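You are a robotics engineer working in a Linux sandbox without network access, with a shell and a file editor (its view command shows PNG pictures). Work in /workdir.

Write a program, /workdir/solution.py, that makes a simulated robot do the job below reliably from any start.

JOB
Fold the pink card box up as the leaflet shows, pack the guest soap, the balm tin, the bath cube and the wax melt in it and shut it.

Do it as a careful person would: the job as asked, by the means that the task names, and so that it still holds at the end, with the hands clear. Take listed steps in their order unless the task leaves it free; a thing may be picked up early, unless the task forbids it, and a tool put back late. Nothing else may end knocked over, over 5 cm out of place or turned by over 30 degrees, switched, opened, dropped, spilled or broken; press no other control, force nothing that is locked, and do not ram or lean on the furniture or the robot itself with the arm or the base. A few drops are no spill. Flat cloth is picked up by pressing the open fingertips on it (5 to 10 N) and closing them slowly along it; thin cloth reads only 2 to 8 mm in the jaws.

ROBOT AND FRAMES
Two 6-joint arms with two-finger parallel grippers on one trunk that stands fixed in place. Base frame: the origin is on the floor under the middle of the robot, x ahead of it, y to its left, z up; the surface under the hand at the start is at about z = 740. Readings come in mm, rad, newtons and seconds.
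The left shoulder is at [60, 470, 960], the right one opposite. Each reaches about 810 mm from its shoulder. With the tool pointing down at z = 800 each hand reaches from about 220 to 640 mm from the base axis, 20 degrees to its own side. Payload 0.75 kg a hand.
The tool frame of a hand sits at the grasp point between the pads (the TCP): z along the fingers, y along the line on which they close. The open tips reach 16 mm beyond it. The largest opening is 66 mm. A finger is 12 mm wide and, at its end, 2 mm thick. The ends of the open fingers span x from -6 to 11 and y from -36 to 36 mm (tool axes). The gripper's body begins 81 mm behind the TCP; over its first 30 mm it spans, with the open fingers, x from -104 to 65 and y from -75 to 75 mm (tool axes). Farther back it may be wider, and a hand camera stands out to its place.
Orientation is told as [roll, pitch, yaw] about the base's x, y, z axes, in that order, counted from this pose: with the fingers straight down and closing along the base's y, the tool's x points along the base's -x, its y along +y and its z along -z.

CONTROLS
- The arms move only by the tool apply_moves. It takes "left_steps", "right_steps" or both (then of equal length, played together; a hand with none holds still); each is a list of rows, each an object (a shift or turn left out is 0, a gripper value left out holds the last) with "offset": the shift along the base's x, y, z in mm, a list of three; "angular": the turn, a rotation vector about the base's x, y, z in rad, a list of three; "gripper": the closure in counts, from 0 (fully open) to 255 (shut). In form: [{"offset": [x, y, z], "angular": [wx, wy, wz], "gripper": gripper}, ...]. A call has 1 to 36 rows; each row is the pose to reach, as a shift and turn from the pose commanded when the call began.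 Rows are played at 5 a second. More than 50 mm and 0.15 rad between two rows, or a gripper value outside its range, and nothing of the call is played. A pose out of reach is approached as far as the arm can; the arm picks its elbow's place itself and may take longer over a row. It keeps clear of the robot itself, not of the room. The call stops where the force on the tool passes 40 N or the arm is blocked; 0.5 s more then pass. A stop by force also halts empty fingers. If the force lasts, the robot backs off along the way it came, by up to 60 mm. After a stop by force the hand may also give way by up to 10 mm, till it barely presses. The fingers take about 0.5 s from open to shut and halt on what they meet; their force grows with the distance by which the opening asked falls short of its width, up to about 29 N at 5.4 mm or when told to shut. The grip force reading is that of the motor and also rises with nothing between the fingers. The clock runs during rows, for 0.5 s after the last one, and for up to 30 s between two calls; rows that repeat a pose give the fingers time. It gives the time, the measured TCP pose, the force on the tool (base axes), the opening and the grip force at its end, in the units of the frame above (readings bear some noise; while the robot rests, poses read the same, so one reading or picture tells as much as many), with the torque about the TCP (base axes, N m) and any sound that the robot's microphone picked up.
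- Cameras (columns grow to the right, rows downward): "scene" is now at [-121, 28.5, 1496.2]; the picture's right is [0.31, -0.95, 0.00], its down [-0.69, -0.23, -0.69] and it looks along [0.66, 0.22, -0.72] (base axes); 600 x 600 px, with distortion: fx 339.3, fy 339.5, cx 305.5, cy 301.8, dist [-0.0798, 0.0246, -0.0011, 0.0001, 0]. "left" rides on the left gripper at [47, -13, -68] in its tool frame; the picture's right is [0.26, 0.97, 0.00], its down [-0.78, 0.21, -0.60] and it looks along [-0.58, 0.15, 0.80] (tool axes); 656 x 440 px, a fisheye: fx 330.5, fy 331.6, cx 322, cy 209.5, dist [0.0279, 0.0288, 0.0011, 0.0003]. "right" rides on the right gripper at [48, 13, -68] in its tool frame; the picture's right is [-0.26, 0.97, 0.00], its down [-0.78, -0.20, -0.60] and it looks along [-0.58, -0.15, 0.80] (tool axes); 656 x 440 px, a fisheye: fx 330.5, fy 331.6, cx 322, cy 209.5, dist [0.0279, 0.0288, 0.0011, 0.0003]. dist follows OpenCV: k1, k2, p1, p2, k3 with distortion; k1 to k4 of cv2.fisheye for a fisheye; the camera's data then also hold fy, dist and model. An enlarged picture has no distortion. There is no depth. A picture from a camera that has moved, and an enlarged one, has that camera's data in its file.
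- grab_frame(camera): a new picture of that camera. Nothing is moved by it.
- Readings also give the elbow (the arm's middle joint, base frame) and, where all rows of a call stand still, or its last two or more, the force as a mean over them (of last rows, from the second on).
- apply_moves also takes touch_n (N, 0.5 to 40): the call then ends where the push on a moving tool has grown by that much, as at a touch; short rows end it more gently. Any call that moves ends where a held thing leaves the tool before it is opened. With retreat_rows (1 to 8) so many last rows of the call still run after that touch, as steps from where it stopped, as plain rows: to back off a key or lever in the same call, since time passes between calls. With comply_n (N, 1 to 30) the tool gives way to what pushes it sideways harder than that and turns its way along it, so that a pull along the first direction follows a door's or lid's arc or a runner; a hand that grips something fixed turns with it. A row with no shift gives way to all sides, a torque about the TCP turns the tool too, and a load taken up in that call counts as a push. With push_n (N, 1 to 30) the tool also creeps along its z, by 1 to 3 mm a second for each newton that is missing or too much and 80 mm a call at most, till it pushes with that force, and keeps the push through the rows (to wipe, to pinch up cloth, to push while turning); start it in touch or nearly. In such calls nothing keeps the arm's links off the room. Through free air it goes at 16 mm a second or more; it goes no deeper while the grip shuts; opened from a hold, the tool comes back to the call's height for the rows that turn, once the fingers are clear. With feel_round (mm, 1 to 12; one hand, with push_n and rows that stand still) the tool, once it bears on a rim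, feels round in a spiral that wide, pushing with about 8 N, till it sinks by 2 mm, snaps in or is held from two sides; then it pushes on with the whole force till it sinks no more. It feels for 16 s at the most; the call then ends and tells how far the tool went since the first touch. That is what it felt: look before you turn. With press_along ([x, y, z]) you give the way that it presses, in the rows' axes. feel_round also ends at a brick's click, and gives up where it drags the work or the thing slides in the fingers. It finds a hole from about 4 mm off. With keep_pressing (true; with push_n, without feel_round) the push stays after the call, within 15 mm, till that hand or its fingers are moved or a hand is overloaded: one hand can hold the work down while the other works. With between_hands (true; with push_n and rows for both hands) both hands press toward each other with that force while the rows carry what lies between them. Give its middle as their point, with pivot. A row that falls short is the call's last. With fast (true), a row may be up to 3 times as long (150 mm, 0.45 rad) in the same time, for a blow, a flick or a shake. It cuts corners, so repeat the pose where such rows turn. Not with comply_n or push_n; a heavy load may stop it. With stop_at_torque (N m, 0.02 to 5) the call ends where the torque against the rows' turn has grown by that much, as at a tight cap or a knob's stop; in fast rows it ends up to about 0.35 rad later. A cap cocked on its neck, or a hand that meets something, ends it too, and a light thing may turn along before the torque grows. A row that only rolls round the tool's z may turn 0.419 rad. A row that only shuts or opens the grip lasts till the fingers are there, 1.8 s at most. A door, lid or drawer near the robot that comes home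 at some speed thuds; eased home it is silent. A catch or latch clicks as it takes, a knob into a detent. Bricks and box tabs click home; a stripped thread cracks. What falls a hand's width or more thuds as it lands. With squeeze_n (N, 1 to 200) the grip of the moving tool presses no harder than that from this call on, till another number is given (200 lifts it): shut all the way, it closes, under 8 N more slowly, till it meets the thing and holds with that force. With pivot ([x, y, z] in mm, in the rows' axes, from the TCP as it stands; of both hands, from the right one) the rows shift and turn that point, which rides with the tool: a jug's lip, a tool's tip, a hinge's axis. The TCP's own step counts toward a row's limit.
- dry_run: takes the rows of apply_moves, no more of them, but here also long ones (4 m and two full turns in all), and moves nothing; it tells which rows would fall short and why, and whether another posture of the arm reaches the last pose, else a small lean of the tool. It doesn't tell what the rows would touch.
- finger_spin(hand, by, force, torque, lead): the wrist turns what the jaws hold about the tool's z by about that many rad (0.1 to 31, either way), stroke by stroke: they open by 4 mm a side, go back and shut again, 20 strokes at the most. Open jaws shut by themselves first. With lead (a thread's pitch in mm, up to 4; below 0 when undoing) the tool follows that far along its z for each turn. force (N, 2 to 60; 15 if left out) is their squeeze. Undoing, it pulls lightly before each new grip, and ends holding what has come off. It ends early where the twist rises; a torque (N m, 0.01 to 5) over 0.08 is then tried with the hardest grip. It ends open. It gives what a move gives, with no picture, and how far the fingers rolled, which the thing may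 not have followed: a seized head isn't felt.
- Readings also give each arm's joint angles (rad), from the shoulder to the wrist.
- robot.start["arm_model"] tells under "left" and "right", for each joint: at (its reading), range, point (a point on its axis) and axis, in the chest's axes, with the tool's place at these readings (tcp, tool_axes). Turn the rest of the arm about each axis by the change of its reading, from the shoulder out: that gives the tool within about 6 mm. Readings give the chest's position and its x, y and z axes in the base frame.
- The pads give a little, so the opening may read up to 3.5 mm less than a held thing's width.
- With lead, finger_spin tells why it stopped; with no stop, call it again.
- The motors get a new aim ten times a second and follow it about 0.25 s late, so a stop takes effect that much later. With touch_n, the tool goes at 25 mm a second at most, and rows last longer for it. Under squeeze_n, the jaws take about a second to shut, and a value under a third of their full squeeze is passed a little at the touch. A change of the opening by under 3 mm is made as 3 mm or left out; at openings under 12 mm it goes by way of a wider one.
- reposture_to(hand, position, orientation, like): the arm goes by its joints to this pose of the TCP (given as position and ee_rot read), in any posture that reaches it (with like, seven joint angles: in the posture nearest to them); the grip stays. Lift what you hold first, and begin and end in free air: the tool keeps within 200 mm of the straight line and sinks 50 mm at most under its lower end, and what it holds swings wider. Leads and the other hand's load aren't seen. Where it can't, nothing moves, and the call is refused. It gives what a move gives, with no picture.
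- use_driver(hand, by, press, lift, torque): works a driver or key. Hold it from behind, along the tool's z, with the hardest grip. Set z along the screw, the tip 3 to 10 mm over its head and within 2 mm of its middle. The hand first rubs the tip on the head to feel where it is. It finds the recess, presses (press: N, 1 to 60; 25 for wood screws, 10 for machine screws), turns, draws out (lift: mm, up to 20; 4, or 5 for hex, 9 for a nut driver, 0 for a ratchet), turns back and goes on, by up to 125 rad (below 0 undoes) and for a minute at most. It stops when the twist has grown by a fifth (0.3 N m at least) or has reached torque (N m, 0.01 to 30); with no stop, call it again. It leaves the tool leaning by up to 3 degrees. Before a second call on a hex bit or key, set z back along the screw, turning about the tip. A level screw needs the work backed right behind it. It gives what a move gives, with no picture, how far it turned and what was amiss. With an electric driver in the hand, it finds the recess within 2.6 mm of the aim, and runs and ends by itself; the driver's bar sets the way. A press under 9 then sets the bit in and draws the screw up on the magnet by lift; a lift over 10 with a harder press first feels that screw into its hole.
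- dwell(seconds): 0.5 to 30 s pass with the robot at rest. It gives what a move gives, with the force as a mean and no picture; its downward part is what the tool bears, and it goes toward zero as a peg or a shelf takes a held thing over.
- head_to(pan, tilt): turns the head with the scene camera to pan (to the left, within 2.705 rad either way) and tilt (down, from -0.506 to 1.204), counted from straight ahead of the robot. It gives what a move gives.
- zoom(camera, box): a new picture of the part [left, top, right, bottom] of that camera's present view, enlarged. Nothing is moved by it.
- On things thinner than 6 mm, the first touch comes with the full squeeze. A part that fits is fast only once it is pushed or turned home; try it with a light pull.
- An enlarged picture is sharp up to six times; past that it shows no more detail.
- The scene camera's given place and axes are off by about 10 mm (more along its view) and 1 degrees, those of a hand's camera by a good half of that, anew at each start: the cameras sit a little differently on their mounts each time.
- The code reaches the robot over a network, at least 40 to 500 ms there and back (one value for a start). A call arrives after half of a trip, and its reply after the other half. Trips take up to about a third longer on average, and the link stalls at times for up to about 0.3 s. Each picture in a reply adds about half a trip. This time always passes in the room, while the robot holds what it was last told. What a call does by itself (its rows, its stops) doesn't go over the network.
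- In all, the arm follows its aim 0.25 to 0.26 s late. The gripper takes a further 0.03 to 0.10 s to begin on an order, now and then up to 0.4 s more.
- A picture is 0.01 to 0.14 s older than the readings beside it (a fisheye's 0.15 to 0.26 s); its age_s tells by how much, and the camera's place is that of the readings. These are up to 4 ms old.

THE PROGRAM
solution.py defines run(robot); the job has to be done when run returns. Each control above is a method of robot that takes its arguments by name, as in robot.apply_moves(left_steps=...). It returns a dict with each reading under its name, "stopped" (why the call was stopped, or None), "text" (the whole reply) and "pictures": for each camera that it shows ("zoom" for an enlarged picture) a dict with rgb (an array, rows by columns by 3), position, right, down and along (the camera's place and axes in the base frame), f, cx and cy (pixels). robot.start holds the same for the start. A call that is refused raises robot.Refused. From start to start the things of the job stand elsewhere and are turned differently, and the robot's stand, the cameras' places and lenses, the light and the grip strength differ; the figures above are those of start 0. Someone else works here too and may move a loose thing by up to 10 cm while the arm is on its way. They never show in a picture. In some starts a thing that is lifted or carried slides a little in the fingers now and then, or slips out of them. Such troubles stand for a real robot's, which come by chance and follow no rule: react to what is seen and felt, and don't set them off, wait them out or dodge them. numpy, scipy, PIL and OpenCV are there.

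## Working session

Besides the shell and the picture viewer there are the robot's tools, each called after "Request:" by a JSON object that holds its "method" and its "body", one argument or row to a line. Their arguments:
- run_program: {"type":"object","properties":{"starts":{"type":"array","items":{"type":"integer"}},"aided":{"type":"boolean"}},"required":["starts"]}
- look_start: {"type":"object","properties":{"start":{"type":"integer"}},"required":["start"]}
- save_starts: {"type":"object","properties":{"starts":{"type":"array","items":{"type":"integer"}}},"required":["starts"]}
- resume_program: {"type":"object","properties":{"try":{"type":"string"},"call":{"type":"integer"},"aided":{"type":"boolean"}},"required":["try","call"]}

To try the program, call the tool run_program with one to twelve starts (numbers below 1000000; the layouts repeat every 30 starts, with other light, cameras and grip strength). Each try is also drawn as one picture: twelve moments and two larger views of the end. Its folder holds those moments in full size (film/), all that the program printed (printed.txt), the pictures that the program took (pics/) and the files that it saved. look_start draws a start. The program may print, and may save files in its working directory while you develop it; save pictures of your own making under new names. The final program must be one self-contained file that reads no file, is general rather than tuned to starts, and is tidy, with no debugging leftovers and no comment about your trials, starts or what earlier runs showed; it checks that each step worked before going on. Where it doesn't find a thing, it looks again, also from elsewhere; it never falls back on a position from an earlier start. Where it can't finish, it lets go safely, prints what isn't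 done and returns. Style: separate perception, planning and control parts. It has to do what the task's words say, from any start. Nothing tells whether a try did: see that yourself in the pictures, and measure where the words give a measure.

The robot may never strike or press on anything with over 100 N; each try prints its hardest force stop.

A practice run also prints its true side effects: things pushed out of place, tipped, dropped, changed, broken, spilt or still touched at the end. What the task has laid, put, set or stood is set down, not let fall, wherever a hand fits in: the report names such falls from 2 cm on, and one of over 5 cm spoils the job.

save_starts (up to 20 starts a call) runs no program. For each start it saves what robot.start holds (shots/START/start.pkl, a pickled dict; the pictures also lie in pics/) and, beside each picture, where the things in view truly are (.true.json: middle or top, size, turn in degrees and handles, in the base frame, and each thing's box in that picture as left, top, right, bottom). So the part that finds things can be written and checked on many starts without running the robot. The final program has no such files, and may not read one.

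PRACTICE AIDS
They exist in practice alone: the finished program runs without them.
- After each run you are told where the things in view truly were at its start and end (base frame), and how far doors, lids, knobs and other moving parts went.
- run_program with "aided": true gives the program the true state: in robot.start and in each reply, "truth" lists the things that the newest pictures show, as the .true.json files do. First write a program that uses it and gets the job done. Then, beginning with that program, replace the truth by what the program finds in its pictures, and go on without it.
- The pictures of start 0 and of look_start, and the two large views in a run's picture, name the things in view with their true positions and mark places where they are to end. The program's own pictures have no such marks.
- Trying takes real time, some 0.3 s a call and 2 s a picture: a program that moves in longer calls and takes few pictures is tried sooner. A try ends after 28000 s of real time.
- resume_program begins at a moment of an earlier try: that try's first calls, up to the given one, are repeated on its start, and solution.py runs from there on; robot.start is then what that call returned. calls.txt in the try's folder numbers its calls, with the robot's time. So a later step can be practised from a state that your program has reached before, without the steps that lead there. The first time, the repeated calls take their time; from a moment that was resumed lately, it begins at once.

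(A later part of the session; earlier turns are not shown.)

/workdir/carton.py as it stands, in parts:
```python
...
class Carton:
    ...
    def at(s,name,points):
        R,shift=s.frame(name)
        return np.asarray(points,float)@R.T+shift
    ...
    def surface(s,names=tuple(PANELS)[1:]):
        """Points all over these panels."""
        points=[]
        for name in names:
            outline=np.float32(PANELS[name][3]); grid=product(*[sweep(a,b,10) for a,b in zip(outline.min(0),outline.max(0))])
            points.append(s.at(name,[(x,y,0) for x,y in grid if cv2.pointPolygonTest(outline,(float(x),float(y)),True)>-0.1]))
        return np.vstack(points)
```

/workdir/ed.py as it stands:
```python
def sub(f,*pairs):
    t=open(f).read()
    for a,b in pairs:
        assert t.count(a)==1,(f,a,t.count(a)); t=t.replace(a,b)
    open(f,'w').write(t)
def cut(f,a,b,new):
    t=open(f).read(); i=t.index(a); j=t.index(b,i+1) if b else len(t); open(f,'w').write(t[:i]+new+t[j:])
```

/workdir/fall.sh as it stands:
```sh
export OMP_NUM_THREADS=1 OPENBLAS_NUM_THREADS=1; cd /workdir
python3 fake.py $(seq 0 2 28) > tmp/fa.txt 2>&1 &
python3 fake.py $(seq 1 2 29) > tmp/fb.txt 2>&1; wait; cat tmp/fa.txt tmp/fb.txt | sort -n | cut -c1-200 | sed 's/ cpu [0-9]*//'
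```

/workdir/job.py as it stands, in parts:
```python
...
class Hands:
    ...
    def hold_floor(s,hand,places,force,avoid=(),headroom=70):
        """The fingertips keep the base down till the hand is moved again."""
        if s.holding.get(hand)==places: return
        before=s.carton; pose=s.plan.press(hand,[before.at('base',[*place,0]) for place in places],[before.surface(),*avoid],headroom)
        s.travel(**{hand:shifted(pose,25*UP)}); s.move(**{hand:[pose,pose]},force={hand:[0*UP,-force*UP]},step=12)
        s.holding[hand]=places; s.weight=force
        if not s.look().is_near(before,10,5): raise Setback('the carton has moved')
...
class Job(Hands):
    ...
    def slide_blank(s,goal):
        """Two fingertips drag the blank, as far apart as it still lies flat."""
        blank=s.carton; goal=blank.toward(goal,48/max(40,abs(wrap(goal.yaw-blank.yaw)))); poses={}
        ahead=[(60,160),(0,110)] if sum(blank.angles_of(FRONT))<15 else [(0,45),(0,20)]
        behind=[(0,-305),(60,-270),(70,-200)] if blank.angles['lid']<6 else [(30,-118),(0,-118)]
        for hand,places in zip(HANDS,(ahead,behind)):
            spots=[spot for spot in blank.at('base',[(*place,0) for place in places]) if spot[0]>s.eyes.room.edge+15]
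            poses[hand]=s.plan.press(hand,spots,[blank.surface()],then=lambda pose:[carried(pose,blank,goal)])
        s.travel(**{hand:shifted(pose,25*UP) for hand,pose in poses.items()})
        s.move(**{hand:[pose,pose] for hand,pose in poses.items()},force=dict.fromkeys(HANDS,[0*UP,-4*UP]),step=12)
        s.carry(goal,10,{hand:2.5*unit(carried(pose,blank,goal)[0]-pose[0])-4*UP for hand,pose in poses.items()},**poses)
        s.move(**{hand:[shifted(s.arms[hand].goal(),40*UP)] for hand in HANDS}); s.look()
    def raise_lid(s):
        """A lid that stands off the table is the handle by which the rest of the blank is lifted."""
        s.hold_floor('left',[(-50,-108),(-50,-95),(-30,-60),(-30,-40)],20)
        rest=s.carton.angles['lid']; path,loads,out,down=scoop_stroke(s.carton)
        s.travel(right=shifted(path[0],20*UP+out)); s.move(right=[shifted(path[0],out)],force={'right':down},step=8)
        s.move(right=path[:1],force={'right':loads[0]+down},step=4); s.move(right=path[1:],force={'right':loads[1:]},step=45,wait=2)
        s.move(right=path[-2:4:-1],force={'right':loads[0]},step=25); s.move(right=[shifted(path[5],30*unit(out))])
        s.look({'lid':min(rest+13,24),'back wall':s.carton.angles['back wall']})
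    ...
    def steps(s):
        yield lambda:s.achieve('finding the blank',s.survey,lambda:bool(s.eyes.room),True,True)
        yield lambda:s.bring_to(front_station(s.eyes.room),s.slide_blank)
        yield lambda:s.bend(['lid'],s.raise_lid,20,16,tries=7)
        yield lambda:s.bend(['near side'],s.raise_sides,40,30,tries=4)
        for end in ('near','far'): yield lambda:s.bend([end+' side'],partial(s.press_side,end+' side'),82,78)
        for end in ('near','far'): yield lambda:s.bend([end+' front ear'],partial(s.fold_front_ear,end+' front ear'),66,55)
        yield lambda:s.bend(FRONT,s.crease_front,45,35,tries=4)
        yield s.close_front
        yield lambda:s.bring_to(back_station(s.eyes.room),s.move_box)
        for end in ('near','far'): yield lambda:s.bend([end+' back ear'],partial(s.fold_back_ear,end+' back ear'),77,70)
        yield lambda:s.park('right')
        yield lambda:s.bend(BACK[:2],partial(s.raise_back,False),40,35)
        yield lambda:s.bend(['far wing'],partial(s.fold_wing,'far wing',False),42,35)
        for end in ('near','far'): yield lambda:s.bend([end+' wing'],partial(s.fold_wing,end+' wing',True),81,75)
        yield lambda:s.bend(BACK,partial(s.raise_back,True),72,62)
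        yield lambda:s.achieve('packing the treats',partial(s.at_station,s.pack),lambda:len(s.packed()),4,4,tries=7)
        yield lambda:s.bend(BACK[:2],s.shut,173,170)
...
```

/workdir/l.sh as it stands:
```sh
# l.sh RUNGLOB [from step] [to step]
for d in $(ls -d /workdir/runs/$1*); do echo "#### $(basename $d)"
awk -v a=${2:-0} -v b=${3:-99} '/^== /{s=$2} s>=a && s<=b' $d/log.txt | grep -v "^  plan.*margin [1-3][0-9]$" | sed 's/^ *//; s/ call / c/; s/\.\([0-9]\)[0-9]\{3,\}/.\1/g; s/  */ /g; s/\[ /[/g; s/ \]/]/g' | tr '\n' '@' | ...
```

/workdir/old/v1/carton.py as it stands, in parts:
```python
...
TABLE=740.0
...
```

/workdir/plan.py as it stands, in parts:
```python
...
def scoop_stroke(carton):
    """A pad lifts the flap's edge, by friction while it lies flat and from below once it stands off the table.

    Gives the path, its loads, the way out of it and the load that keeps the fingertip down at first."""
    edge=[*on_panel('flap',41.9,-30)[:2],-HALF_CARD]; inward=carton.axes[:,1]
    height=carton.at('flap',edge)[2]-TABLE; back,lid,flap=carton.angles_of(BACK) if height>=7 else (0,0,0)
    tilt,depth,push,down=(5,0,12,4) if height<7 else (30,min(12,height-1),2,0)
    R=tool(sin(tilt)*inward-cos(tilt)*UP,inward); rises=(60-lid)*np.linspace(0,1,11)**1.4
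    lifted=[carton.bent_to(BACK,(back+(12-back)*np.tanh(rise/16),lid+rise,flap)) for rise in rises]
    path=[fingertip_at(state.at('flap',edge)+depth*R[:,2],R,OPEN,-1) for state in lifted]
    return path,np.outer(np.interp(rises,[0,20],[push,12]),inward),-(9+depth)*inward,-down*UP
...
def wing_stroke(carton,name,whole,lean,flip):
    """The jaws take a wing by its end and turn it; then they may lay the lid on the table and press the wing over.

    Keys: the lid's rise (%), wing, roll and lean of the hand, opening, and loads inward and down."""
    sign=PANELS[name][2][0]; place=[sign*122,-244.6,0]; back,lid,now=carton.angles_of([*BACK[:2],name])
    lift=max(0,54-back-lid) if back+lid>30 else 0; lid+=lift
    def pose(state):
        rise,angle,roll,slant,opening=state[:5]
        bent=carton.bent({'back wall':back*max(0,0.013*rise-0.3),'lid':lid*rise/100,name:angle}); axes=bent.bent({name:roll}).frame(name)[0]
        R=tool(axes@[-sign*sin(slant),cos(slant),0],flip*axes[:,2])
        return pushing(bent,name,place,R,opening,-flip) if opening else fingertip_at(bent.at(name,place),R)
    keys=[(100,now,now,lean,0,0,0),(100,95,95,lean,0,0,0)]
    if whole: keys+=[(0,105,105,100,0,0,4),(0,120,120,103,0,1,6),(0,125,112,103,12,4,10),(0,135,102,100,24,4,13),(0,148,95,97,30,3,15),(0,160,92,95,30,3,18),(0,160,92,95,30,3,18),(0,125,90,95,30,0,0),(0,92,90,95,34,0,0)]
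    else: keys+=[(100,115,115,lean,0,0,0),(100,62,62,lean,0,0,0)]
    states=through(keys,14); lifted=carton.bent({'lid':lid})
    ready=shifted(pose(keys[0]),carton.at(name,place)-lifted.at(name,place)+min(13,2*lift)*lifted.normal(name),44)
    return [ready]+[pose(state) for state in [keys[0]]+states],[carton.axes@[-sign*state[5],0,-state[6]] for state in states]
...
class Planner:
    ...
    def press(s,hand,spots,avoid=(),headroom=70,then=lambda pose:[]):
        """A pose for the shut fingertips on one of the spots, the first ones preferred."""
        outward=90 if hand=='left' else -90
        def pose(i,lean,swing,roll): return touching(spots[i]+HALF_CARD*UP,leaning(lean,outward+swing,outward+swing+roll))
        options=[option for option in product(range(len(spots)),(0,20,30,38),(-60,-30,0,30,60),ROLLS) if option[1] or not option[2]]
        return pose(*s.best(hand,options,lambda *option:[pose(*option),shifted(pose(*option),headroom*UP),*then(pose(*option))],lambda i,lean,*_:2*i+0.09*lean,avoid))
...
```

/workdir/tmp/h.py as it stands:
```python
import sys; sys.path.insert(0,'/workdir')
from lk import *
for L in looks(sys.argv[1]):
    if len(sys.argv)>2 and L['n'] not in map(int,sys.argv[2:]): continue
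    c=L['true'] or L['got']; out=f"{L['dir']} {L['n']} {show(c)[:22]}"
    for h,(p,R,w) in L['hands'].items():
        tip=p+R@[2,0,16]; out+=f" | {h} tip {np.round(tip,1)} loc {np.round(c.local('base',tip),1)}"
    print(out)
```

Request:
{"method": "run_program", "body": {
  "starts": [61,102,75,110],
  "aided": true
}}

```text
start 61: the program ran to its end; ended at 230 s after 107 calls; force stops 0; side effects: none; picture: runs/074_start61/film.png
truly, at the start (base frame, mm): pink card box middle [468.0, -6.0, 741.0], turned 172.0 degrees; guest soap middle [328.0, 344.0, 757.0], turned -89.0 degrees; pink card box inside top [467.0, -7.0, 743.0], turned 172.0 degrees; balm tin middle [395.0, 319.0, 755.0], turned -93.0 degrees; bath cube middle [462.0, 345.0, 758.0], turned -100.0 degrees; wax melt middle [529.0, 322.0, 755.0], turned -87.0 degrees; pink card box right side middle [347.0, 12.0, 741.0], turned to 0.0 degrees (shut 90.0, open 0.0); pink card box right front ear middle [363.0, 118.0, 741.0], turned to -0.0 degrees (shut 90.0, open 0.0); pink card box right back ear middle [331.0, -94.0, 741.0], turned to 0.0 degrees (shut 90.0, open 0.0); treat tray middle [427.0, 323.0, 745.0], turned -93.0 degrees; pink card box front wall middle [483.0, 100.0, 741.0], turned to -0.0 degrees (shut 90.0, open 0.0); pink card box back wall middle [452.0, -112.0, 741.0], turned to -0.0 degrees (shut 90.0, open 0.0); pink card box wall top middle [487.0, 129.0, 741.0], turned to -0.0 degrees (shut 90.0, open 0.0); pink card box right lid wing middle [326.0, -200.0, 741.0], turned to 0.0 degrees (shut 90.0, open 0.0); pink card box inner wall middle [492.0, 157.0, 741.0], turned to -0.0 degrees (shut 90.0, open 0.0); purple t-shirt middle [625.0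, 544.0, 780.0], its own corners (two of the hem, then the upper outer ends) [[621.0, 464.0, 746.0], [602.0, 539.0, 745.0], [723.0, 560.0, 745.0], [552.0, 483.0, 747.0]], the middle of its top edge [677.0, 634.0, 745.0], 17% lying open
truly, at the end (base frame, mm): pink card box middle [369.0, -28.0, 742.0], turned -151.0 degrees; guest soap middle [328.0, 344.0, 757.0], turned -89.0 degrees; pink card box inside top [370.0, -30.0, 743.0], turned -151.0 degrees; balm tin middle [395.0, 319.0, 755.0], turned -93.0 degrees; bath cube middle [462.0, 345.0, 758.0], turned -100.0 degrees; wax melt middle [529.0, 322.0, 755.0], turned -87.0 degrees; pink card box right lid wing middle [376.0, -268.0, 746.0], turned to 0.0 degrees (shut 90.0, open 0.0); treat tray middle [427.0, 323.0, 745.0], turned -93.0 degrees; pink card box lid flap middle [519.0, -296.0, 751.0], turned to 0.7 degrees (shut 90.0, open 0.0); pink card box right back ear middle [315.0, -181.0, 742.0], turned to 0.2 degrees (shut 90.0, open 0.0); pink card box lid middle [472.0, -211.0, 745.0], turned to 3.0 degrees (shut 90.0, open 0.0); blue jeans middle [631.0, -515.0, 780.0], its own corners (two of the hem, then the upper outer ends) [[501.0, -539.0, 785.0], [606.0, -615.0, 769.0], [711.0, -614.0, 746.0], [657.0, -517.0, 750.0]], the middle of its top edge [715.0, -529.0, 745.0], 22% lying open; orders basket middle [635.0, -515.0, 782.0], turned 0.0 degrees; purple t-shirt middle [625.0, 544.0, 780.0], its own corners (two of the hem, then the upper outer ends) [[621.0, 464.0, 746.0], [602.0, 539.0, 745.0], [723.0, 560.0, 745.0], [552.0, 483.0, 747.0]], the middle of its top edge [677.0, 634.0, 745.0], 17% lying open; pink card box inner wall middle [289.0, 115.0, 742.0], turned to 0.0 degrees (shut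 90.0, open 0.0); pink card box back wall middle [422.0, -122.0, 742.0], turned to -0.0 degrees (shut 90.0, open 0.0)
truly, parts that move: pink card box right side turns from 90 (shut) to 0 (open) degrees: 0 at the start, 0 to 0.4 on the way, 0.4 at the end; pink card box right front ear turns from 90 (shut) to 0 (open) degrees: -0 at the start, -0 to -0 on the way, -0 at the end; pink card box right back ear turns from 90 (shut) to 0 (open) degrees: 0 at the start, 0 to 0.2 on the way, 0.2 at the end; pink card box front wall turns from 90 (shut) to 0 (open) degrees: -0 at the start, -0 to 0.1 on the way, 0.1 at the end; pink card box back wall turns from 90 (shut) to 0 (open) degrees: -0 at the start, -0 to 0.1 on the way, -0 at the end; pink card box wall top turns from 90 (shut) to 0 (open) degrees: -0 at the start, -0 to 0.2 on the way, 0 at the end; pink card box right lid wing turns from 90 (shut) to 0 (open) degrees: 0 at the start, 0 to 0.1 on the way, 0 at the end; pink card box inner wall turns from 90 (shut) to 0 (open) degrees: -0 at the start, -0 to 0.1 on the way, 0 at the end

start 102: the program ran to its end; ended at 254 s after 117 calls; force stops 0; side effects: none; picture: runs/074_start102/film.png
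truly, at the start (base frame, mm): pink card box middle [406.0, -98.0, 741.0], turned 161.0 degrees; guest soap middle [349.0, 233.0, 757.0], turned -88.0 degrees; pink card box inside top [405.0, -100.0, 743.0], turned 161.0 degrees; balm tin middle [416.0, 209.0, 755.0], turned -92.0 degrees; bath cube middle [483.0, 236.0, 758.0], turned -99.0 degrees; wax melt middle [550.0, 214.0, 755.0], turned -86.0 degrees; treat tray middle [448.0, 214.0, 745.0], turned -92.0 degrees; pink card box right side middle [291.0, -57.0, 741.0], turned to 0.0 degrees (shut 90.0, open 0.0); pink card box right front ear middle [327.0, 44.0, 741.0], turned to -0.0 degrees (shut 90.0, open 0.0); pink card box front wall middle [442.0, 3.0, 741.0], turned to -0.0 degrees (shut 90.0, open 0.0); pink card box right back ear middle [256.0, -158.0, 741.0], turned to 0.0 degrees (shut 90.0, open 0.0); pink card box back wall middle [370.0, -199.0, 741.0], turned to -0.0 degrees (shut 90.0, open 0.0); pink card box wall top middle [451.0, 31.0, 741.0], turned to -0.0 degrees (shut 90.0, open 0.0); pink card box inner wall middle [461.0, 57.0, 741.0], turned to -0.0 degrees (shut 90.0, open 0.0); pink card box left side middle [521.0, -138.0, 741.0], turned to 0.0 degrees (shut 90.0, open 0.0); pink card box left front ear middle [557.0, -37.0, 741.0], turned to -0.0 degrees (shut 90.0, open 0.0)
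truly, at the end (base frame, mm): pink card box middle [362.0, -71.0, 741.0], turned -152.0 degrees; guest soap middle [349.0, 233.0, 757.0], turned -88.0 degrees; pink card box inside top [363.0, -72.0, 743.0], turned -152.0 degrees; balm tin middle [416.0, 209.0, 755.0], turned -92.0 degrees; bath cube middle [483.0, 236.0, 758.0], turned -99.0 degrees; wax melt middle [550.0, 214.0, 755.0], turned -86.0 degrees; pink card box right lid wing middle [360.0, -302.0, 790.0], turned to 0.1 degrees (shut 90.0, open 0.0); pink card box lid flap middle [499.0, -325.0, 829.0], turned to 1.3 degrees (shut 90.0, open 0.0); pink card box lid middle [457.0, -247.0, 788.0], turned to 7.3 degrees (shut 90.0, open 0.0); pink card box right back ear middle [305.0, -222.0, 742.0], turned to 0.8 degrees (shut 90.0, open 0.0); treat tray middle [448.0, 214.0, 745.0], turned -92.0 degrees; pink card box back wall middle [412.0, -164.0, 749.0], turned to 17.1 degrees (shut 90.0, open 0.0); purple t-shirt middle [625.0, 444.0, 780.0], its own corners (two of the hem, then the upper outer ends) [[621.0, 364.0, 746.0], [602.0, 439.0, 745.0], [723.0, 460.0, 745.0], [552.0, 383.0, 747.0]], the middle of its top edge [677.0, 534.0, 745.0], 17% lying open; returns basket middle [635.0, 435.0, 782.0], turned 0.0 degrees; pink card box left lid wing middle [556.0, -197.0, 790.0], turned to 0.1 degrees (shut 90.0, open 0.0); blue jeans middle [631.0, -615.0, 780.0], its own corners (two of the hem, then the upper outer ends) [[500.0, -638.0, 785.0], [606.0, -714.0, 769.0], [710.0, -714.0, 746.0], [657.0, -616.0, 750.0]], the middle of its top edge [715.0, -629.0, 745.0], 22% lying open
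truly, parts that move: pink card box right side turns from 90 (shut) to 0 (open) degrees: 0 at the start, 0 to 0.3 on the way, 0.3 at the end; pink card box right front ear turns from 90 (shut) to 0 (open) degrees: -0 at the start, -0 to -0 on the way, 0 at the end; pink card box front wall turns from 90 (shut) to 0 (open) degrees: -0 at the start, -0 to 0.6 on the way, 0.6 at the end; pink card box right back ear turns from 90 (shut) to 0 (open) degrees: 0 at the start, 0 to 0.8 on the way, 0.8 at the end; pink card box back wall turns from 90 (shut) to 0 (open) degrees: -0 at the start, -0 to 47.4 on the way, 17.1 at the end; pink card box wall top turns from 90 (shut) to 0 (open) degrees: -0 at the start, -0.2 to -0 on the way, -0.1 at the end; pink card box inner wall turns from 90 (shut) to 0 (open) degrees: -0 at the start, -0 to 0.2 on the way, 0.2 at the end; pink card box left side turns from 90 (shut) to 0 (open) degrees: 0 at the start, 0 to 0.2 on the way, 0.2 at the end

start 75: the program ran to its end; ended at 771 s after 323 calls; force stops 0; side effects: none; picture: runs/074_start75/film.png
truly, at the start (base frame, mm): pink card box middle [459.0, -57.0, 741.0], turned -174.0 degrees; guest soap middle [348.0, 268.0, 757.0], turned -85.0 degrees; pink card box inside top [459.0, -59.0, 743.0], turned -174.0 degrees; balm tin middle [416.0, 248.0, 755.0], turned -89.0 degrees; bath cube middle [482.0, 279.0, 758.0], turned -96.0 degrees; wax melt middle [550.0, 261.0, 755.0], turned -83.0 degrees; pink card box right side middle [338.0, -70.0, 741.0], turned to 0.0 degrees (shut 90.0, open 0.0); pink card box right front ear middle [327.0, 37.0, 741.0], turned to -0.0 degrees (shut 90.0, open 0.0); pink card box right back ear middle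 [349.0, -176.0, 741.0], turned to 0.0 degrees (shut 90.0, open 0.0); pink card box front wall middle [448.0, 50.0, 741.0], turned to -0.0 degrees (shut 90.0, open 0.0); treat tray middle [448.0, 255.0, 745.0], turned -89.0 degrees; pink card box back wall middle [470.0, -164.0, 741.0], turned to -0.0 degrees (shut 90.0, open 0.0); pink card box wall top middle [445.0, 78.0, 741.0], turned to -0.0 degrees (shut 90.0, open 0.0); purple t-shirt middle [625.0, 494.0, 780.0], its own corners (two of the hem, then the upper outer ends) [[621.0, 414.0, 746.0], [602.0, 489.0, 745.0], [723.0, 510.0, 745.0], [552.0, 433.0, 747.0]], the middle of its top edge [677.0, 584.0, 745.0], 17% lying open; pink card box inner wall middle [442.0, 107.0, 741.0], turned to -0.0 degrees (shut 90.0, open 0.0); returns basket middle [635.0, 485.0, 782.0], turned 0.0 degrees
truly, at the end (base frame, mm): pink card box middle [407.0, 4.0, 741.0], turned 160.0 degrees; wax melt middle [374.0, 39.0, 752.0], turned -113.0 degrees; treat tray middle [448.0, 255.0, 745.0], turned -89.0 degrees; purple t-shirt middle [625.0, 494.0, 780.0], its own corners (two of the hem, then the upper outer ends) [[621.0, 414.0, 746.0], [602.0, 489.0, 745.0], [723.0, 510.0, 745.0], [552.0, 433.0, 747.0]], the middle of its top edge [677.0, 584.0, 745.0], 17% lying open; blue jeans middle [631.0, -565.0, 780.0], its own corners (two of the hem, then the upper outer ends) [[500.0, -588.0, 785.0], [606.0, -664.0, 769.0], [710.0, -664.0, 746.0], [657.0, -566.0, 750.0]], the middle of its top edge [715.0, -579.0, 745.0], 22% lying open; orders basket middle [635.0, -565.0, 782.0], turned 0.0 degrees; returns basket middle [635.0, 485.0, 782.0], turned 0.0 degrees; pink card box wall top middle [434.0, 77.0, 793.0], turned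 to 80.7 degrees (shut 90.0, open 0.0); pink card box front wall middle [435.0, 80.0, 767.0], turned to 89.6 degrees (shut 90.0, open 0.0); pink card box inner wall middle [433.0, 74.0, 768.0], turned to 99.7 degrees (shut 90.0, open 0.0); pink card box back wall middle [378.0, -74.0, 767.0], turned to 87.5 degrees (shut 90.0, open 0.0); pink card box lid flap middle [431.0, 70.0, 770.0], turned to 85.5 degrees (shut 90.0, open 0.0); pink card box right side middle [316.0, 38.0, 767.0], turned to 89.3 degrees (shut 90.0, open 0.0); pink card box right lid wing middle [318.0, 32.0, 772.0], turned to 87.9 degrees (shut 90.0, open 0.0); pink card box right back ear middle [315.0, -46.0, 767.0], turned to 89.7 degrees (shut 90.0, open 0.0)
truly, parts that move: pink card box right side turns from 90 (shut) to 0 (open) degrees: 0 at the start, 0 to 160.8 on the way, 89.3 at the end; pink card box right front ear turns from 90 (shut) to 0 (open) degrees: -0 at the start, -77.1 to 148.7 on the way, 89.6 at the end; pink card box right back ear turns from 90 (shut) to 0 (open) degrees: 0 at the start, -77.1 to 153.9 on the way, 89.7 at the end; pink card box front wall turns from 90 (shut) to 0 (open) degrees: -0 at the start, -0.2 to 90.5 on the way, 89.6 at the end; pink card box back wall turns from 90 (shut) to 0 (open) degrees: -0 at the start, -0.2 to 90.5 on the way, 87.5 at the end; pink card box wall top turns from 90 (shut) to 0 (open) degrees: -0 at the start, -0.1 to 97.4 on the way, 80.7 at the end; pink card box inner wall turns from 90 (shut) to 0 (open) degrees: -0 at the start, -0 to 111.5 on the way, 99.7 at the end; pink card box right lid wing turns from 90 (shut) to 0 (open) degrees: 0 at the start, 0 to 119.9 on the way, 87.9 at the end

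start 110: the program ran to its end; ended at 700 s after 296 calls; force stops 0; side effects: none; picture: runs/074_start110/film.png
truly, at the start (base frame, mm): pink card box middle [463.0, -26.0, 741.0], turned 168.0 degrees; guest soap middle [379.0, 274.0, 757.0], turned -87.0 degrees; pink card box inside top [462.0, -28.0, 743.0], turned 168.0 degrees; balm tin middle [446.0, 251.0, 755.0], turned -91.0 degrees; bath cube middle [513.0, 280.0, 758.0], turned -98.0 degrees; wax melt middle [580.0, 259.0, 755.0], turned -85.0 degrees; pink card box right side middle [343.0, -1.0, 741.0], turned to 0.0 degrees (shut 90.0, open 0.0); pink card box right back ear middle [321.0, -105.0, 741.0], turned to 0.0 degrees (shut 90.0, open 0.0); treat tray middle [478.0, 257.0, 745.0], turned -91.0 degrees; pink card box right front ear middle [366.0, 105.0, 741.0], turned to -0.0 degrees (shut 90.0, open 0.0); pink card box right lid wing middle [309.0, -210.0, 741.0], turned to 0.0 degrees (shut 90.0, open 0.0); pink card box back wall middle [440.0, -131.0, 741.0], turned to -0.0 degrees (shut 90.0, open 0.0); pink card box inner wall middle [498.0, 134.0, 741.0], turned to -0.0 degrees (shut 90.0, open 0.0); pink card box wall top middle [492.0, 107.0, 741.0], turned to -0.0 degrees (shut 90.0, open 0.0); pink card box front wall middle [485.0, 78.0, 741.0], turned to -0.0 degrees (shut 90.0, open 0.0); pink card box lid middle [418.0, -231.0, 741.0], turned to -0.0 degrees (shut 90.0, open 0.0)
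truly, at the end (base frame, mm): pink card box middle [404.0, 10.0, 741.0], turned 159.0 degrees; guest soap middle [351.0, -6.0, 754.0], turned -114.0 degrees; wax melt middle [376.0, 48.0, 752.0], turned -115.0 degrees; treat tray middle [479.0, 257.0, 745.0], turned -91.0 degrees; pink card box wall top middle [431.0, 83.0, 793.0], turned to 80.1 degrees (shut 90.0, open 0.0); purple t-shirt middle [675.0, 494.0, 780.0], its own corners (two of the hem, then the upper outer ends) [[671.0, 414.0, 746.0], [652.0, 489.0, 745.0], [773.0, 510.0, 745.0], [602.0, 433.0, 747.0]], the middle of its top edge [727.0, 584.0, 745.0], 17% lying open; blue jeans middle [681.0, -565.0, 780.0], its own corners (two of the hem, then the upper outer ends) [[550.0, -588.0, 785.0], [656.0, -664.0, 769.0], [760.0, -664.0, 746.0], [707.0, -566.0, 750.0]], the middle of its top edge [765.0, -579.0, 745.0], 22% lying open; pink card box front wall middle [433.0, 86.0, 767.0], turned to 89.5 degrees (shut 90.0, open 0.0); orders basket middle [685.0, -565.0, 782.0], turned 0.0 degrees; pink card box inner wall middle [430.0, 80.0, 769.0], turned to 98.9 degrees (shut 90.0, open 0.0); returns basket middle [685.0, 485.0, 782.0], turned 0.0 degrees; pink card box lid flap middle [429.0, 76.0, 770.0], turned to 87.0 degrees (shut 90.0, open 0.0); pink card box back wall middle [374.0, -67.0, 767.0], turned to 87.7 degrees (shut 90.0, open 0.0); pink card box right side middle [313.0, 44.0, 767.0], turned to 89.3 degrees (shut 90.0, open 0.0); pink card box right lid wing middle [316.0, 39.0, 772.0], turned to 87.9 degrees (shut 90.0, open 0.0); pink card box right back ear middle [312.0, -39.0, 767.0], turned to 89.4 degrees (shut 90.0, open 0.0)
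truly, parts that move: pink card box right side turns from 90 (shut) to 0 (open) degrees: 0 at the start, 0 to 160.9 on the way, 89.3 at the end; pink card box right back ear turns from 90 (shut) to 0 (open) degrees: 0 at the start, -77.3 to 153.5 on the way, 89.4 at the end; pink card box right front ear turns from 90 (shut) to 0 (open) degrees: -0 at the start, -77.3 to 149.3 on the way, 89.6 at the end; pink card box right lid wing turns from 90 (shut) to 0 (open) degrees: 0 at the start, 0 to 125.6 on the way, 87.9 at the end; pink card box back wall turns from 90 (shut) to 0 (open) degrees: -0 at the start, -0.5 to 90.5 on the way, 87.7 at the end; pink card box inner wall turns from 90 (shut) to 0 (open) degrees: -0 at the start, -0 to 112.3 on the way, 98.9 at the end; pink card box wall top turns from 90 (shut) to 0 (open) degrees: -0 at the start, -0.1 to 97.6 on the way, 80.1 at the end; pink card box front wall turns from 90 (shut) to 0 (open) degrees: -0 at the start, -0.3 to 90.5 on the way, 89.5 at the end
```

```bash
cd /workdir && bash l.sh 074 | sed 's/ ; treat [a-z ]*\[[^]]*\] [0-9.]* [0-9.]*//g; s/ ; grip [a-z]* [0-9.]* lag [0-3]\.[0-9]//g; s/ ; held [a-z ]*[0-9.]* ; put [0-9. ]*//g' | cut -c1-900; grep "plan left" runs/074_start{61,102}/log.txt | tail -4
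```

```text
#### 074_start102
== 0 c0 t 0 ; calibration [1.9 0.7 1.3 0.5 1. 0.4 1.2 1.2 1.1 1.3 0.8 1.5] ; room edge 250.0 leaflet 615.0 tray [443.9 212.8 748.] 178.0 right 143 (405,-100,-19.5)  ; gauge d(1.3,1.9,0.0) 
== 1 c35 t 95.2 ; 40 (354,-70,13.1)  ; 45 (348,-72,24.9)  ; 50 (354,-71,26.6)  ; 55 (356,-71,27.4)  ; 61 (359,-70,28.2) 
== 2 c61 t 157.4 ; 64 (360,-72,28.3)  ; 71 (360,-73,28.3) L=3  ; 78 (360,-73,28.3) B=11 L=9  ; 85 (361,-73,28.2)  ; 92 (361,-74,28.2)  ; 99 (361,-74,28.2)  ; 106 (361,-74,28.2)  ; 113 (361,-74,28.2)  ; !! UNFINISHED folding the lid
#### 074_start110
== 0 c0 t 0 ; calibration [0.7 1.7 0.9 0.8 1.1 2.2 0.8 1.4 4.6 0.8 1.3 1.] ; room edge 300.0 leaflet 685.0 tray [473.5 257.3 748.] 0.0 right 192 (461,-28,-12.3)  ; gauge d(1.5,1.9,0.0) 
== 1 c34 t 94.2 ; 39 (388,-36,25.1)  ; 44 (395,-42,33.2) 
== 2 c44 t 124.6 ; 47 (395,-42,33.2)  ; 54 (396,-42,33.2) L=4  ; 61 (396,-42,33.2) B=3 L=22 
== 3 c61 t 154.8 ; 67 (395,-38,32.4) tilt=10 B=-0 L=11  ; 74 (397,-37,31.8) tilt=-0 L=17 fs=54  ; 76 (404,-36,30.9) tilt=21 L=22 fw=4 nw=-3 ERR d(3.7,0.3,-0.1)  ; 85 (398,-36,32.5) tilt=-0 L=19 fw=-1 ns=55 nw=1  ; 87 (400,-37,32.2) ns=50 
== 4 c87 t 223.2 ; 91 (400,-37,32.2) nbe=-1  ; 98 (401,-36,32.3) ns=84 nfe=-37 nbe=-38 
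== 5 c98 t 246.5 ; 107 (401,-37,32.4) fs=84 ffe=-34 fbe=-34 
== 6 c107 t 266.7 ; plan left (45, 0, 0, 1) margin 9 ; 113 (402,-35,31.8) nfe=76 
== 7 c113 t 285.5 ; 119 (402,-34,32.2) ffe=77 
== 8 c119 t 304.1 ; 125 (400,-37,32.8) tilt=8 L=9  ; 133 (402,-35,33.0) tilt=-0 F=14 T=18 I=18 L=17 fbe=-27 nbe=-35  ; 138 (403,-37,32.8) F=19 T=36 I=10 
== 9 c138 t 339.9 ; plan left (-10, 1) margin 8 ; 143 (403,-37,32.8) F=51 T=55 I=20  ; width 9.6 ; text: heard: click, click ; width 10.1 heard: click, click ; 151 (405,-38,32.9) F=80 T=84 I=104 fs=90 ffe=90 ns=89 nfe=90 ERR F-10 
== 10 c151 t 361.2 ; 158 (408,2,-21.7) F=90 T=80 I=100 
== 11 c158 t 376.4 ; 162 (410,2,-21.9) ERR d(3.1,-0.2,-0.3)  ; 168 (405,4,-21.0) nbe=81 
== 12 c168 t 408.6 ; 174 (405,2,-20.9)  ; 180 (405,2,-20.6) fbe=84 fbe~ ; 182 (405,2,-20.6) 
== 13 c182 t 444.7
== 14 c182 t 444.7 ; 187 (404,6,-21.4)  ; 194 (404,4,-21.6) B=26 L=20 P=3 
== 15 c194 t 468.3 ; 200 (404,4,-21.4) fw=56 
== 16 c200 t 485.5 ; 207 (404,3,-21.2) B=4 L=5 nw=81 
== 17 c207 t 508.9 ; 213 (404,3,-21.3) fw=87 
== 18 c213 t 527.6 ; 221 (403,1,-21.5) B=24 L=12 P=41 
== 19 c221 t 545.8 ; 224 (401,5,-21.4)  ; !! SETBACK the guest soap has moved ; 232 (401,5,-21.3)  ; 233 (401,5,-21.4) ; held balm tin 40.8 ; put 40.8 2.0; held wax melt 35.9 ; put 35.9 2.3 ; 275 (401,5,-21.3) 
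== 20 c276 t 655.6 ; 281 (402,5,-21.2) B=91 L=62 nbe=86  ; 296 (403,8,-20.8) B=82 L=99 P=88 
== 21 c296 t 699.5
#### 074_start61
== 0 c0 t 0 ; calibration [0.8 0.7 0.6 0.9 0.5 1.8 1. 1.4 0.9 0.7 1.8 0.9] ; room edge 255.0 leaflet 640.0 tray [433.8 316.6 748.] 176.0 right 241 (469,-11,-8.8)  ; gauge d(-1.1,5.3,0.3) 
== 1 c33 t 93.6 ; 40 (388,-28,20.9)  ; 45 (375,-40,29.3) 
== 2 c45 t 123.0 ; 48 (375,-40,29.4)  ; 55 (375,-41,29.4) L=3  ; 63 (375,-41,29.4)  ; 71 (375,-41,29.4)  ; 79 (375,-41,29.4)  ; 87 (375,-41,29.4)  ; 95 (375,-41,29.4)  ; 103 (375,-41,29.4)  ; !! UNFINISHED folding the lid
#### 074_start75
== 0 c0 t 0 ; calibration [1.1 0.5 0.6 0.7 2.4 1.2 1. 1. 0.6 0.8 1. 0.9] ; room edge 250.0 leaflet 625.0 tray [448.7 257.2 748.] 2.0 right 187 (457,-55,6.1)  ; gauge d(2.4,-1.5,-0.1) 
== 1 c33 t 94.7 ; 39 (382,-34,27.7)  ; 44 (376,-39,29.8) 
== 2 c44 t 127.1 ; 47 (376,-39,29.8)  ; 54 (376,-40,29.8) L=3  ; 61 (376,-40,29.8) B=6 L=17  ; 68 (377,-40,29.8)  ; 75 (377,-40,29.8)  ; 82 (377,-40,29.8)  ; 89 (377,-41,29.8) 
== 3 c89 t 208.1 ; 95 (374,-37,29.8) tilt=14 B=-0 L=15 ERR L+4  ; 102 (375,-38,29.8) tilt=-0 B=6 L=18 fs=54  ; 104 (376,-38,30.2) tilt=21 B=3 L=21 fw=4  ; 112 (379,-39,31.2) tilt=0 B=7 ffe=0 fw=-0 ns=56  ; 114 (379,-40,31.1) 
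== 4 c114 t 274.7 ; 118 (378,-40,31.1) nbe=-2  ; 125 (379,-40,31.1) ns=84 nfe=-37 nbe=-38 nfe~
== 5 c125 t 298.8 ; 133 (380,-40,31.3) fs=85 ffe=-35 fbe=-36 
== 6 c133 t 320.3 ; 139 (380,-39,31.2) nfe=76 
== 7 c139 t 339.0 ; 145 (380,-39,31.4) ffe=78 
== 8 c145 t 356.6 ; 151 (374,-41,31.6) tilt=15 L=9 fw=10  ; 158 (378,-42,31.8) tilt=-0 F=14 T=17 I=17 L=19 fs=86 fbe=-32 fw=8 nbe=-34 nw=3  ; 165 (379,-43,31.9) F=20 T=35 I=12 fs=83 fw=4 ns=81 
== 9 c165 t 396.7 ; plan left (-10, 1) margin 5 ; 170 (379,-43,32.0) F=48 T=58 I=23 ERR T-9 I+11  ; width 9.8 ; width 10.6  ; text: heard: click, click ; width 10.4 heard: click, click ; 181 (380,-42,32.4) F=73 T=84 I=104 fs=90 ffe=90 ns=89 nfe=90 ERR F-17 
== 10 c181 t 426.6 ; 188 (411,-1,-20.9) F=90 T=80 I=100 
== 11 c188 t 441.6 ; 194 (413,-2,-21.2) B=0 L=15 ERR d(3.0,-0.9,-0.2) tilt-5 q0.80 ; 200 (406,1,-20.0) nbe=82 
== 12 c200 t 475.5 ; plan left (2, 30, 60, 90) margin 9 ; 206 (407,-1,-20.1)  ; 212 (409,-2,-20.4) fbe=84 
== 13 c212 t 507.7
== 14 c213 t 512.0 ; 219 (407,1,-20.8)  ; 225 (406,1,-21.2) B=24 L=22 
== 15 c225 t 541.0 ; 231 (406,0,-21.2) fw=57 
== 16 c231 t 556.4 ; 238 (407,0,-21.0) B=3 L=6 nw=80  ; plan right (100, -1) margin 2 ; 243 (407,0,-20.9) nw=82 
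== 17 c243 t 595.2 ; 249 (407,0,-21.0) fw=86 
== 18 c249 t 612.7 ; 257 (405,-1,-21.2) B=24 L=12 P=45 
== 19 c257 t 631.1 ; 260 (404,2,-21.1) ; held balm tin 41.0 ; put 41.0 1.7; held wax melt 35.5 ; put 35.5 3.5 ; 302 (404,2,-21.1) 
== 20 c303 t 727.1 ; 308 (404,2,-21.1) B=91 L=62 nbe=86  ; 323 (404,5,-20.2) B=82 L=99 P=88 
== 21 c323 t 770.3
runs/074_start102/log.txt:  plan left (0, 0, 0, 0) margin 30
runs/074_start102/log.txt:  plan left (0, 0, 0, 0) margin 30
runs/074_start102/log.txt:  plan left (0, 0, 0, 90) margin 29
runs/074_start102/log.txt:  plan left (2, 38, 30, 180) margin 30
```

```bash
cd /workdir && grep -A14 "^== 19" runs/074_start110/log.txt | cut -c1-100; grep -h "treat" runs/074_start75/log.txt | head -8; python3 tmp/h.py 074_start61 48 55 63; sed -n '56,64p' runs/074_start61/calls.txt | tr '\n' ' '
```

```text
== 19 call 221 t 545.8
    224 (401,5,-21.4)   
    treat guest soap [376.4 270.8 768. ] 96.0 1.54
    treat balm tin [443.9 248.3 765. ] 0.0 1.57
    treat bath cube [509.9 276.8 770. ] 76.0 1.54
    treat wax melt [577.4 255.8 764. ] 100.0 1.44
  plan left (0, 90, 0, -1) margin 13
    treat guest soap [366.4 245.8 768. ] 96.0 1.30
  !! SETBACK the guest soap has moved
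    232 (401,5,-21.3)   
    233 (401,5,-21.4)   
    treat guest soap [364.3 242.3 768. ] 96.0 1.54
    treat balm tin [443.8 248.3 765. ] 0.0 1.56
    treat bath cube [509.8 276.8 770. ] 76.0 1.54
    treat wax melt [577.3 255.8 764. ] 100.0 1.44
    treat guest soap [343.4 266.8 768. ] 96.0 1.53
    treat balm tin [412.4 247.3 765. ] 0.0 1.59
    treat bath cube [476.9 278.8 770. ] 88.0 1.52
    treat wax melt [545.9 262.3 764. ] 100.0 1.46
    treat guest soap [343.9 268.8 768. ] 96.0 1.51
    treat balm tin [414.4 247.8 765. ] 0.0 1.62
    treat bath cube [478.9 280.8 770. ] 88.0 1.53
    treat wax melt [546.4 262.8 764. ] 100.0 1.46
074_start61 48 (375,-41,29.5)  | left tip [ 377.7 -107.   743.5] loc [-30.  -59.1   2.1] | right tip [ 534.3 -302.8  785.5] loc [  10.  -306.6   44.1]
074_start61 55 (375,-41,29.4) L=3 | left tip [ 377.8 -107.2  743.4] loc [-30.  -59.3   2. ] | right tip [ 494.6 -311.2  859.9] loc [ -28.6 -294.3  118.5]
074_start61 63 (375,-41,29.4) L=3 | left tip [ 377.8 -107.3  743.4] loc [-30.  -59.4   2. ] | right tip [ 489.8 -306.9  870.3] loc [ -30.7 -288.2  128.9]
56 147.8 s apply_moves 57 148.6 s apply_moves 58 149.8 s apply_moves 59 151.4 s apply_moves 60 154.4 s apply_moves 61 156.4 s apply_moves 62 157.3 s apply_moves 63 157.4 s zoom 64 159.4 s apply_moves 
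```

```bash
cd /workdir && python3 - <<'E'
from ed import *
sub('job.py',("before=s.carton; pose=s.plan.press(hand,[before.at('base',[*place,0]) for place in places],[before.surface(),*avoid],headroom)",
"before=s.carton; spots=before.at('base',[(*place,0) for place in places])\n        pose=s.plan.press(hand,spots,[before.raised_parts(),*avoid],headroom)"),
("[(-50,-108),(-50,-95),(-30,-60),(-30,-40)],20)","[(-10,-112),(-10,-100),(-10,-92)],20)"),
("poses[hand]=s.plan.press(hand,spots,[blank.surface()],","poses[hand]=s.plan.press(hand,spots,[blank.raised_parts()],"),
("partial(s.fold_wing,end+' wing',True),81,75)","partial(s.fold_wing,end+' wing',True),79,75)"))
open('carton.py','a').write('''    def raised_parts(s):
        points=s.surface()
        return points[points[:,2]>TABLE+9]
''')
sub('plan.py',("else (30,min(12,height-1),2,0)","else (30,min(12,height-1),8,0)"),("(0,160,92,95,30,3,18),(0,160,92,95,30,3,18)","(0,162,92,95,30,3,20),(0,162,92,95,30,3,20)"))
E
M=14 bash fall.sh; for n in 1 12 15 20 27; do awk '/^== /{s=$2} s==2||s==11||s==12||s==14' tmp/f$n/log.txt | grep plan | tr '\n' ' '; echo; done
```

```text
0 T 576.6 12l:13 | 16r:8 | 19l:13 | 19l:11
1 T 568.8 9l:9 | 12l:13 | 16r:8 | 19l:13 | 19l:7
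2 T 553.4 2l:12 | 12l:13 | 16r:8 | 19l:4 | 19l:11
3 T 572.2 9l:9 | 12l:13 | 16r:8 | 19l:13 | 19l:11
4 T 570.4 2l:10 | 9l:9 | 12l:13 | 16r:8 | 19l:13 | 19l:11
5 T 563.0 2l:12 | 9l:11 | 12l:13 | 16r:8 | 19l:13 | 19l:11
6 T 584.0 9l:11 | 12l:13 | 16r:8 | 19l:13 | 19l:11
7 T 568.6 9l:10 | 12l:13 | 16r:8 | 19l:13 | 19l:11
8 T 3.6 1:left no room | 1:UNFINISHED moving the carton into reach
9 T 579.6 2l:13 | 12l:13 | 16r:8 | 19l:13 | 19l:11
10 T 574.4 2l:13 | 9l:11 | 12l:13 | 16r:8 | 19l:13 | 19l:11
11 T 552.0 9l:9 | 12l:13 | 16r:8 | 19l:13 | 19l:11
12 T 559.2 2l:8 | 6l:5 | 9l:10 | 12l:13 | 16r:8 | 19l:13 | 19l:4
13 T 563.6 2l:13 | 9l:11 | 12l:13 | 16r:8 | 19l:13 | 19l:11
14 T 552.0 6l:12 | 9l:9 | 12l:13 | 16r:8 | 19l:13 | 19l:11
15 T 569.2 9l:9 | 12l:13 | 16r:8 | 19l:13 | 19l:5
16 T 576.6 2l:11 | 9l:10 | 12l:13 | 16r:8 | 19l:13 | 19l:11
17 T 571.4 6l:12 | 9l:10 | 12l:13 | 16r:8 | 19l:13 | 19l:11
18 T 559.2 12l:13 | 16r:8 | 19l:13 | 19l:11
19 T 579.8 2l:10 | 12l:13 | 16r:8 | 19l:13 | 19l:11
20 T 560.4 9l:8 | 12l:13 | 16r:8 | 19l:13 | 19l:11
21 T 579.0 2l:11 | 12l:13 | 16r:8 | 19l:13 | 19l:11
22 T 576.4 2l:13 | 9l:11 | 12l:13 | 16r:8 | 19l:13 | 19l:11
23 T 569.0 9l:9 | 12l:13 | 16r:8 | 19l:12 | 19l:11
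24 T 577.8 2l:13 | 12l:13 | 16r:8 | 19l:13 | 19l:11
25 T 572.4 2l:9 | 3l:13 | 9l:9 | 12l:13 | 16r:8 | 19l:13 | 19l:11 | 19l:12
26 T 579.0 2l:12 | 12l:13 | 16r:8 | 19l:13 | 19l:11
27 T 574.6 12l:13 | 16r:8 | 19l:13 | 19l:11
28 T 562.2 2l:13 | 9l:11 | 12l:13 | 16r:8 | 19l:13 | 19l:11
29 T 569.0 9l:10 | 12l:13 | 16r:8 | 19l:13 | 19l:11
  plan left (2, 38, 30, 180) margin 23   plan left (45, 10, 0, 1) margin 30   plan right (0, 30, 60, 0) margin 24   plan left (45, 20, 0, 1) margin 28   plan right (45, 0, 0, 1) margin 28   plan left (2, 38, 60, 180) margin 13   plan right (45, 0, 0, 1) margin 28   plan left (1, 20, 0, 0) margin 24   plan right (0, 0, 1) margin 30 
  plan left (2, 38, 30, 180) margin 8   plan left (45, 10, 0, 1) margin 30   plan right (0, 30, 60, 0) margin 24   plan left (45, 20, 0, 1) margin 28   plan right (45, 0, 0, 1) margin 30   plan left (2, 38, 60, 180) margin 13   plan right (45, 0, 0, 1) margin 30   plan left (1, 20, 0, 0) margin 24   plan right (0, 0, 1) margin 30 
  plan left (2, 38, 30, 180) margin 22   plan left (45, 10, 0, 1) margin 30   plan right (0, 30, 60, 0) margin 24   plan left (45, 20, 0, 1) margin 28   plan right (45, 0, 0, 1) margin 28   plan left (2, 38, 60, 180) margin 13   plan right (45, 0, 0, 1) margin 28   plan left (1, 20, 0, 0) margin 24   plan right (0, 0, 1) margin 30 
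  plan left (2, 38, 30, 180) margin 14   plan left (45, 10, 0, 1) margin 30   plan right (0, 30, 60, 0) margin 24   plan left (45, 20, 0, 1) margin 28   plan right (45, 0, 0, 1) margin 28   plan left (2, 38, 60, 180) margin 13   plan right (45, 0, 0, 1) margin 28   plan left (1, 20, 0, 0) margin 24   plan right (0, 0, 1) margin 30 
  plan left (2, 38, 30, 180) margin 14   plan left (45, 10, 0, 1) margin 30   plan right (0, 30, 60, 0) margin 24   plan left (45, 20, 0, 1) margin 28   plan right (45, 0, 0, 1) margin 28   plan left (2, 38, 60, 180) margin 13   plan right (45, 0, 0, 1) margin 28   plan left (1, 20, 0, 0) margin 24   plan right (0, 0, 1) margin 30 
```

```bash
cd /workdir && ls && cat sel.sh && cat solution.py && wc -l geo.py carton.py core.py plan.py vision.py tracker.py job.py dev.py
```

```text
__pycache__
build.py
calib.py
calib2.py
calib3.py
cam.py
carton.py
clear.py
core.py
core_old.py
dev.py
ed.py
ex1.py
exp.py
exs.py
fake.py
fall.sh
final.py
fr.py
fr2.py
geo.py
hinge.py
job.py
l.sh
lib.py
lk.py
mont.py
old
pics
plan.py
runs
sel.sh
shots
solution.py
start0
tmp
tracker.py
tt.py
vision.py
xp.py
# sel.sh first last src truth spying
echo "import sys; sys.path.insert(0,'/workdir'); import dev
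def run(robot): dev.run(robot,first=${1:-0},last=${2:-99},src=${3:-None},truth=${4:-False},spying=${5:-False})" > /workdir/solution.py
import sys; sys.path.insert(0,'/workdir'); import dev
def run(robot): dev.run(robot,first=0,last=99,src=None,truth=False,spying=False)
   56 geo.py
   89 carton.py
  141 core.py
  299 plan.py
  242 vision.py
   85 tracker.py
  306 job.py
   85 dev.py
 1303 total
```

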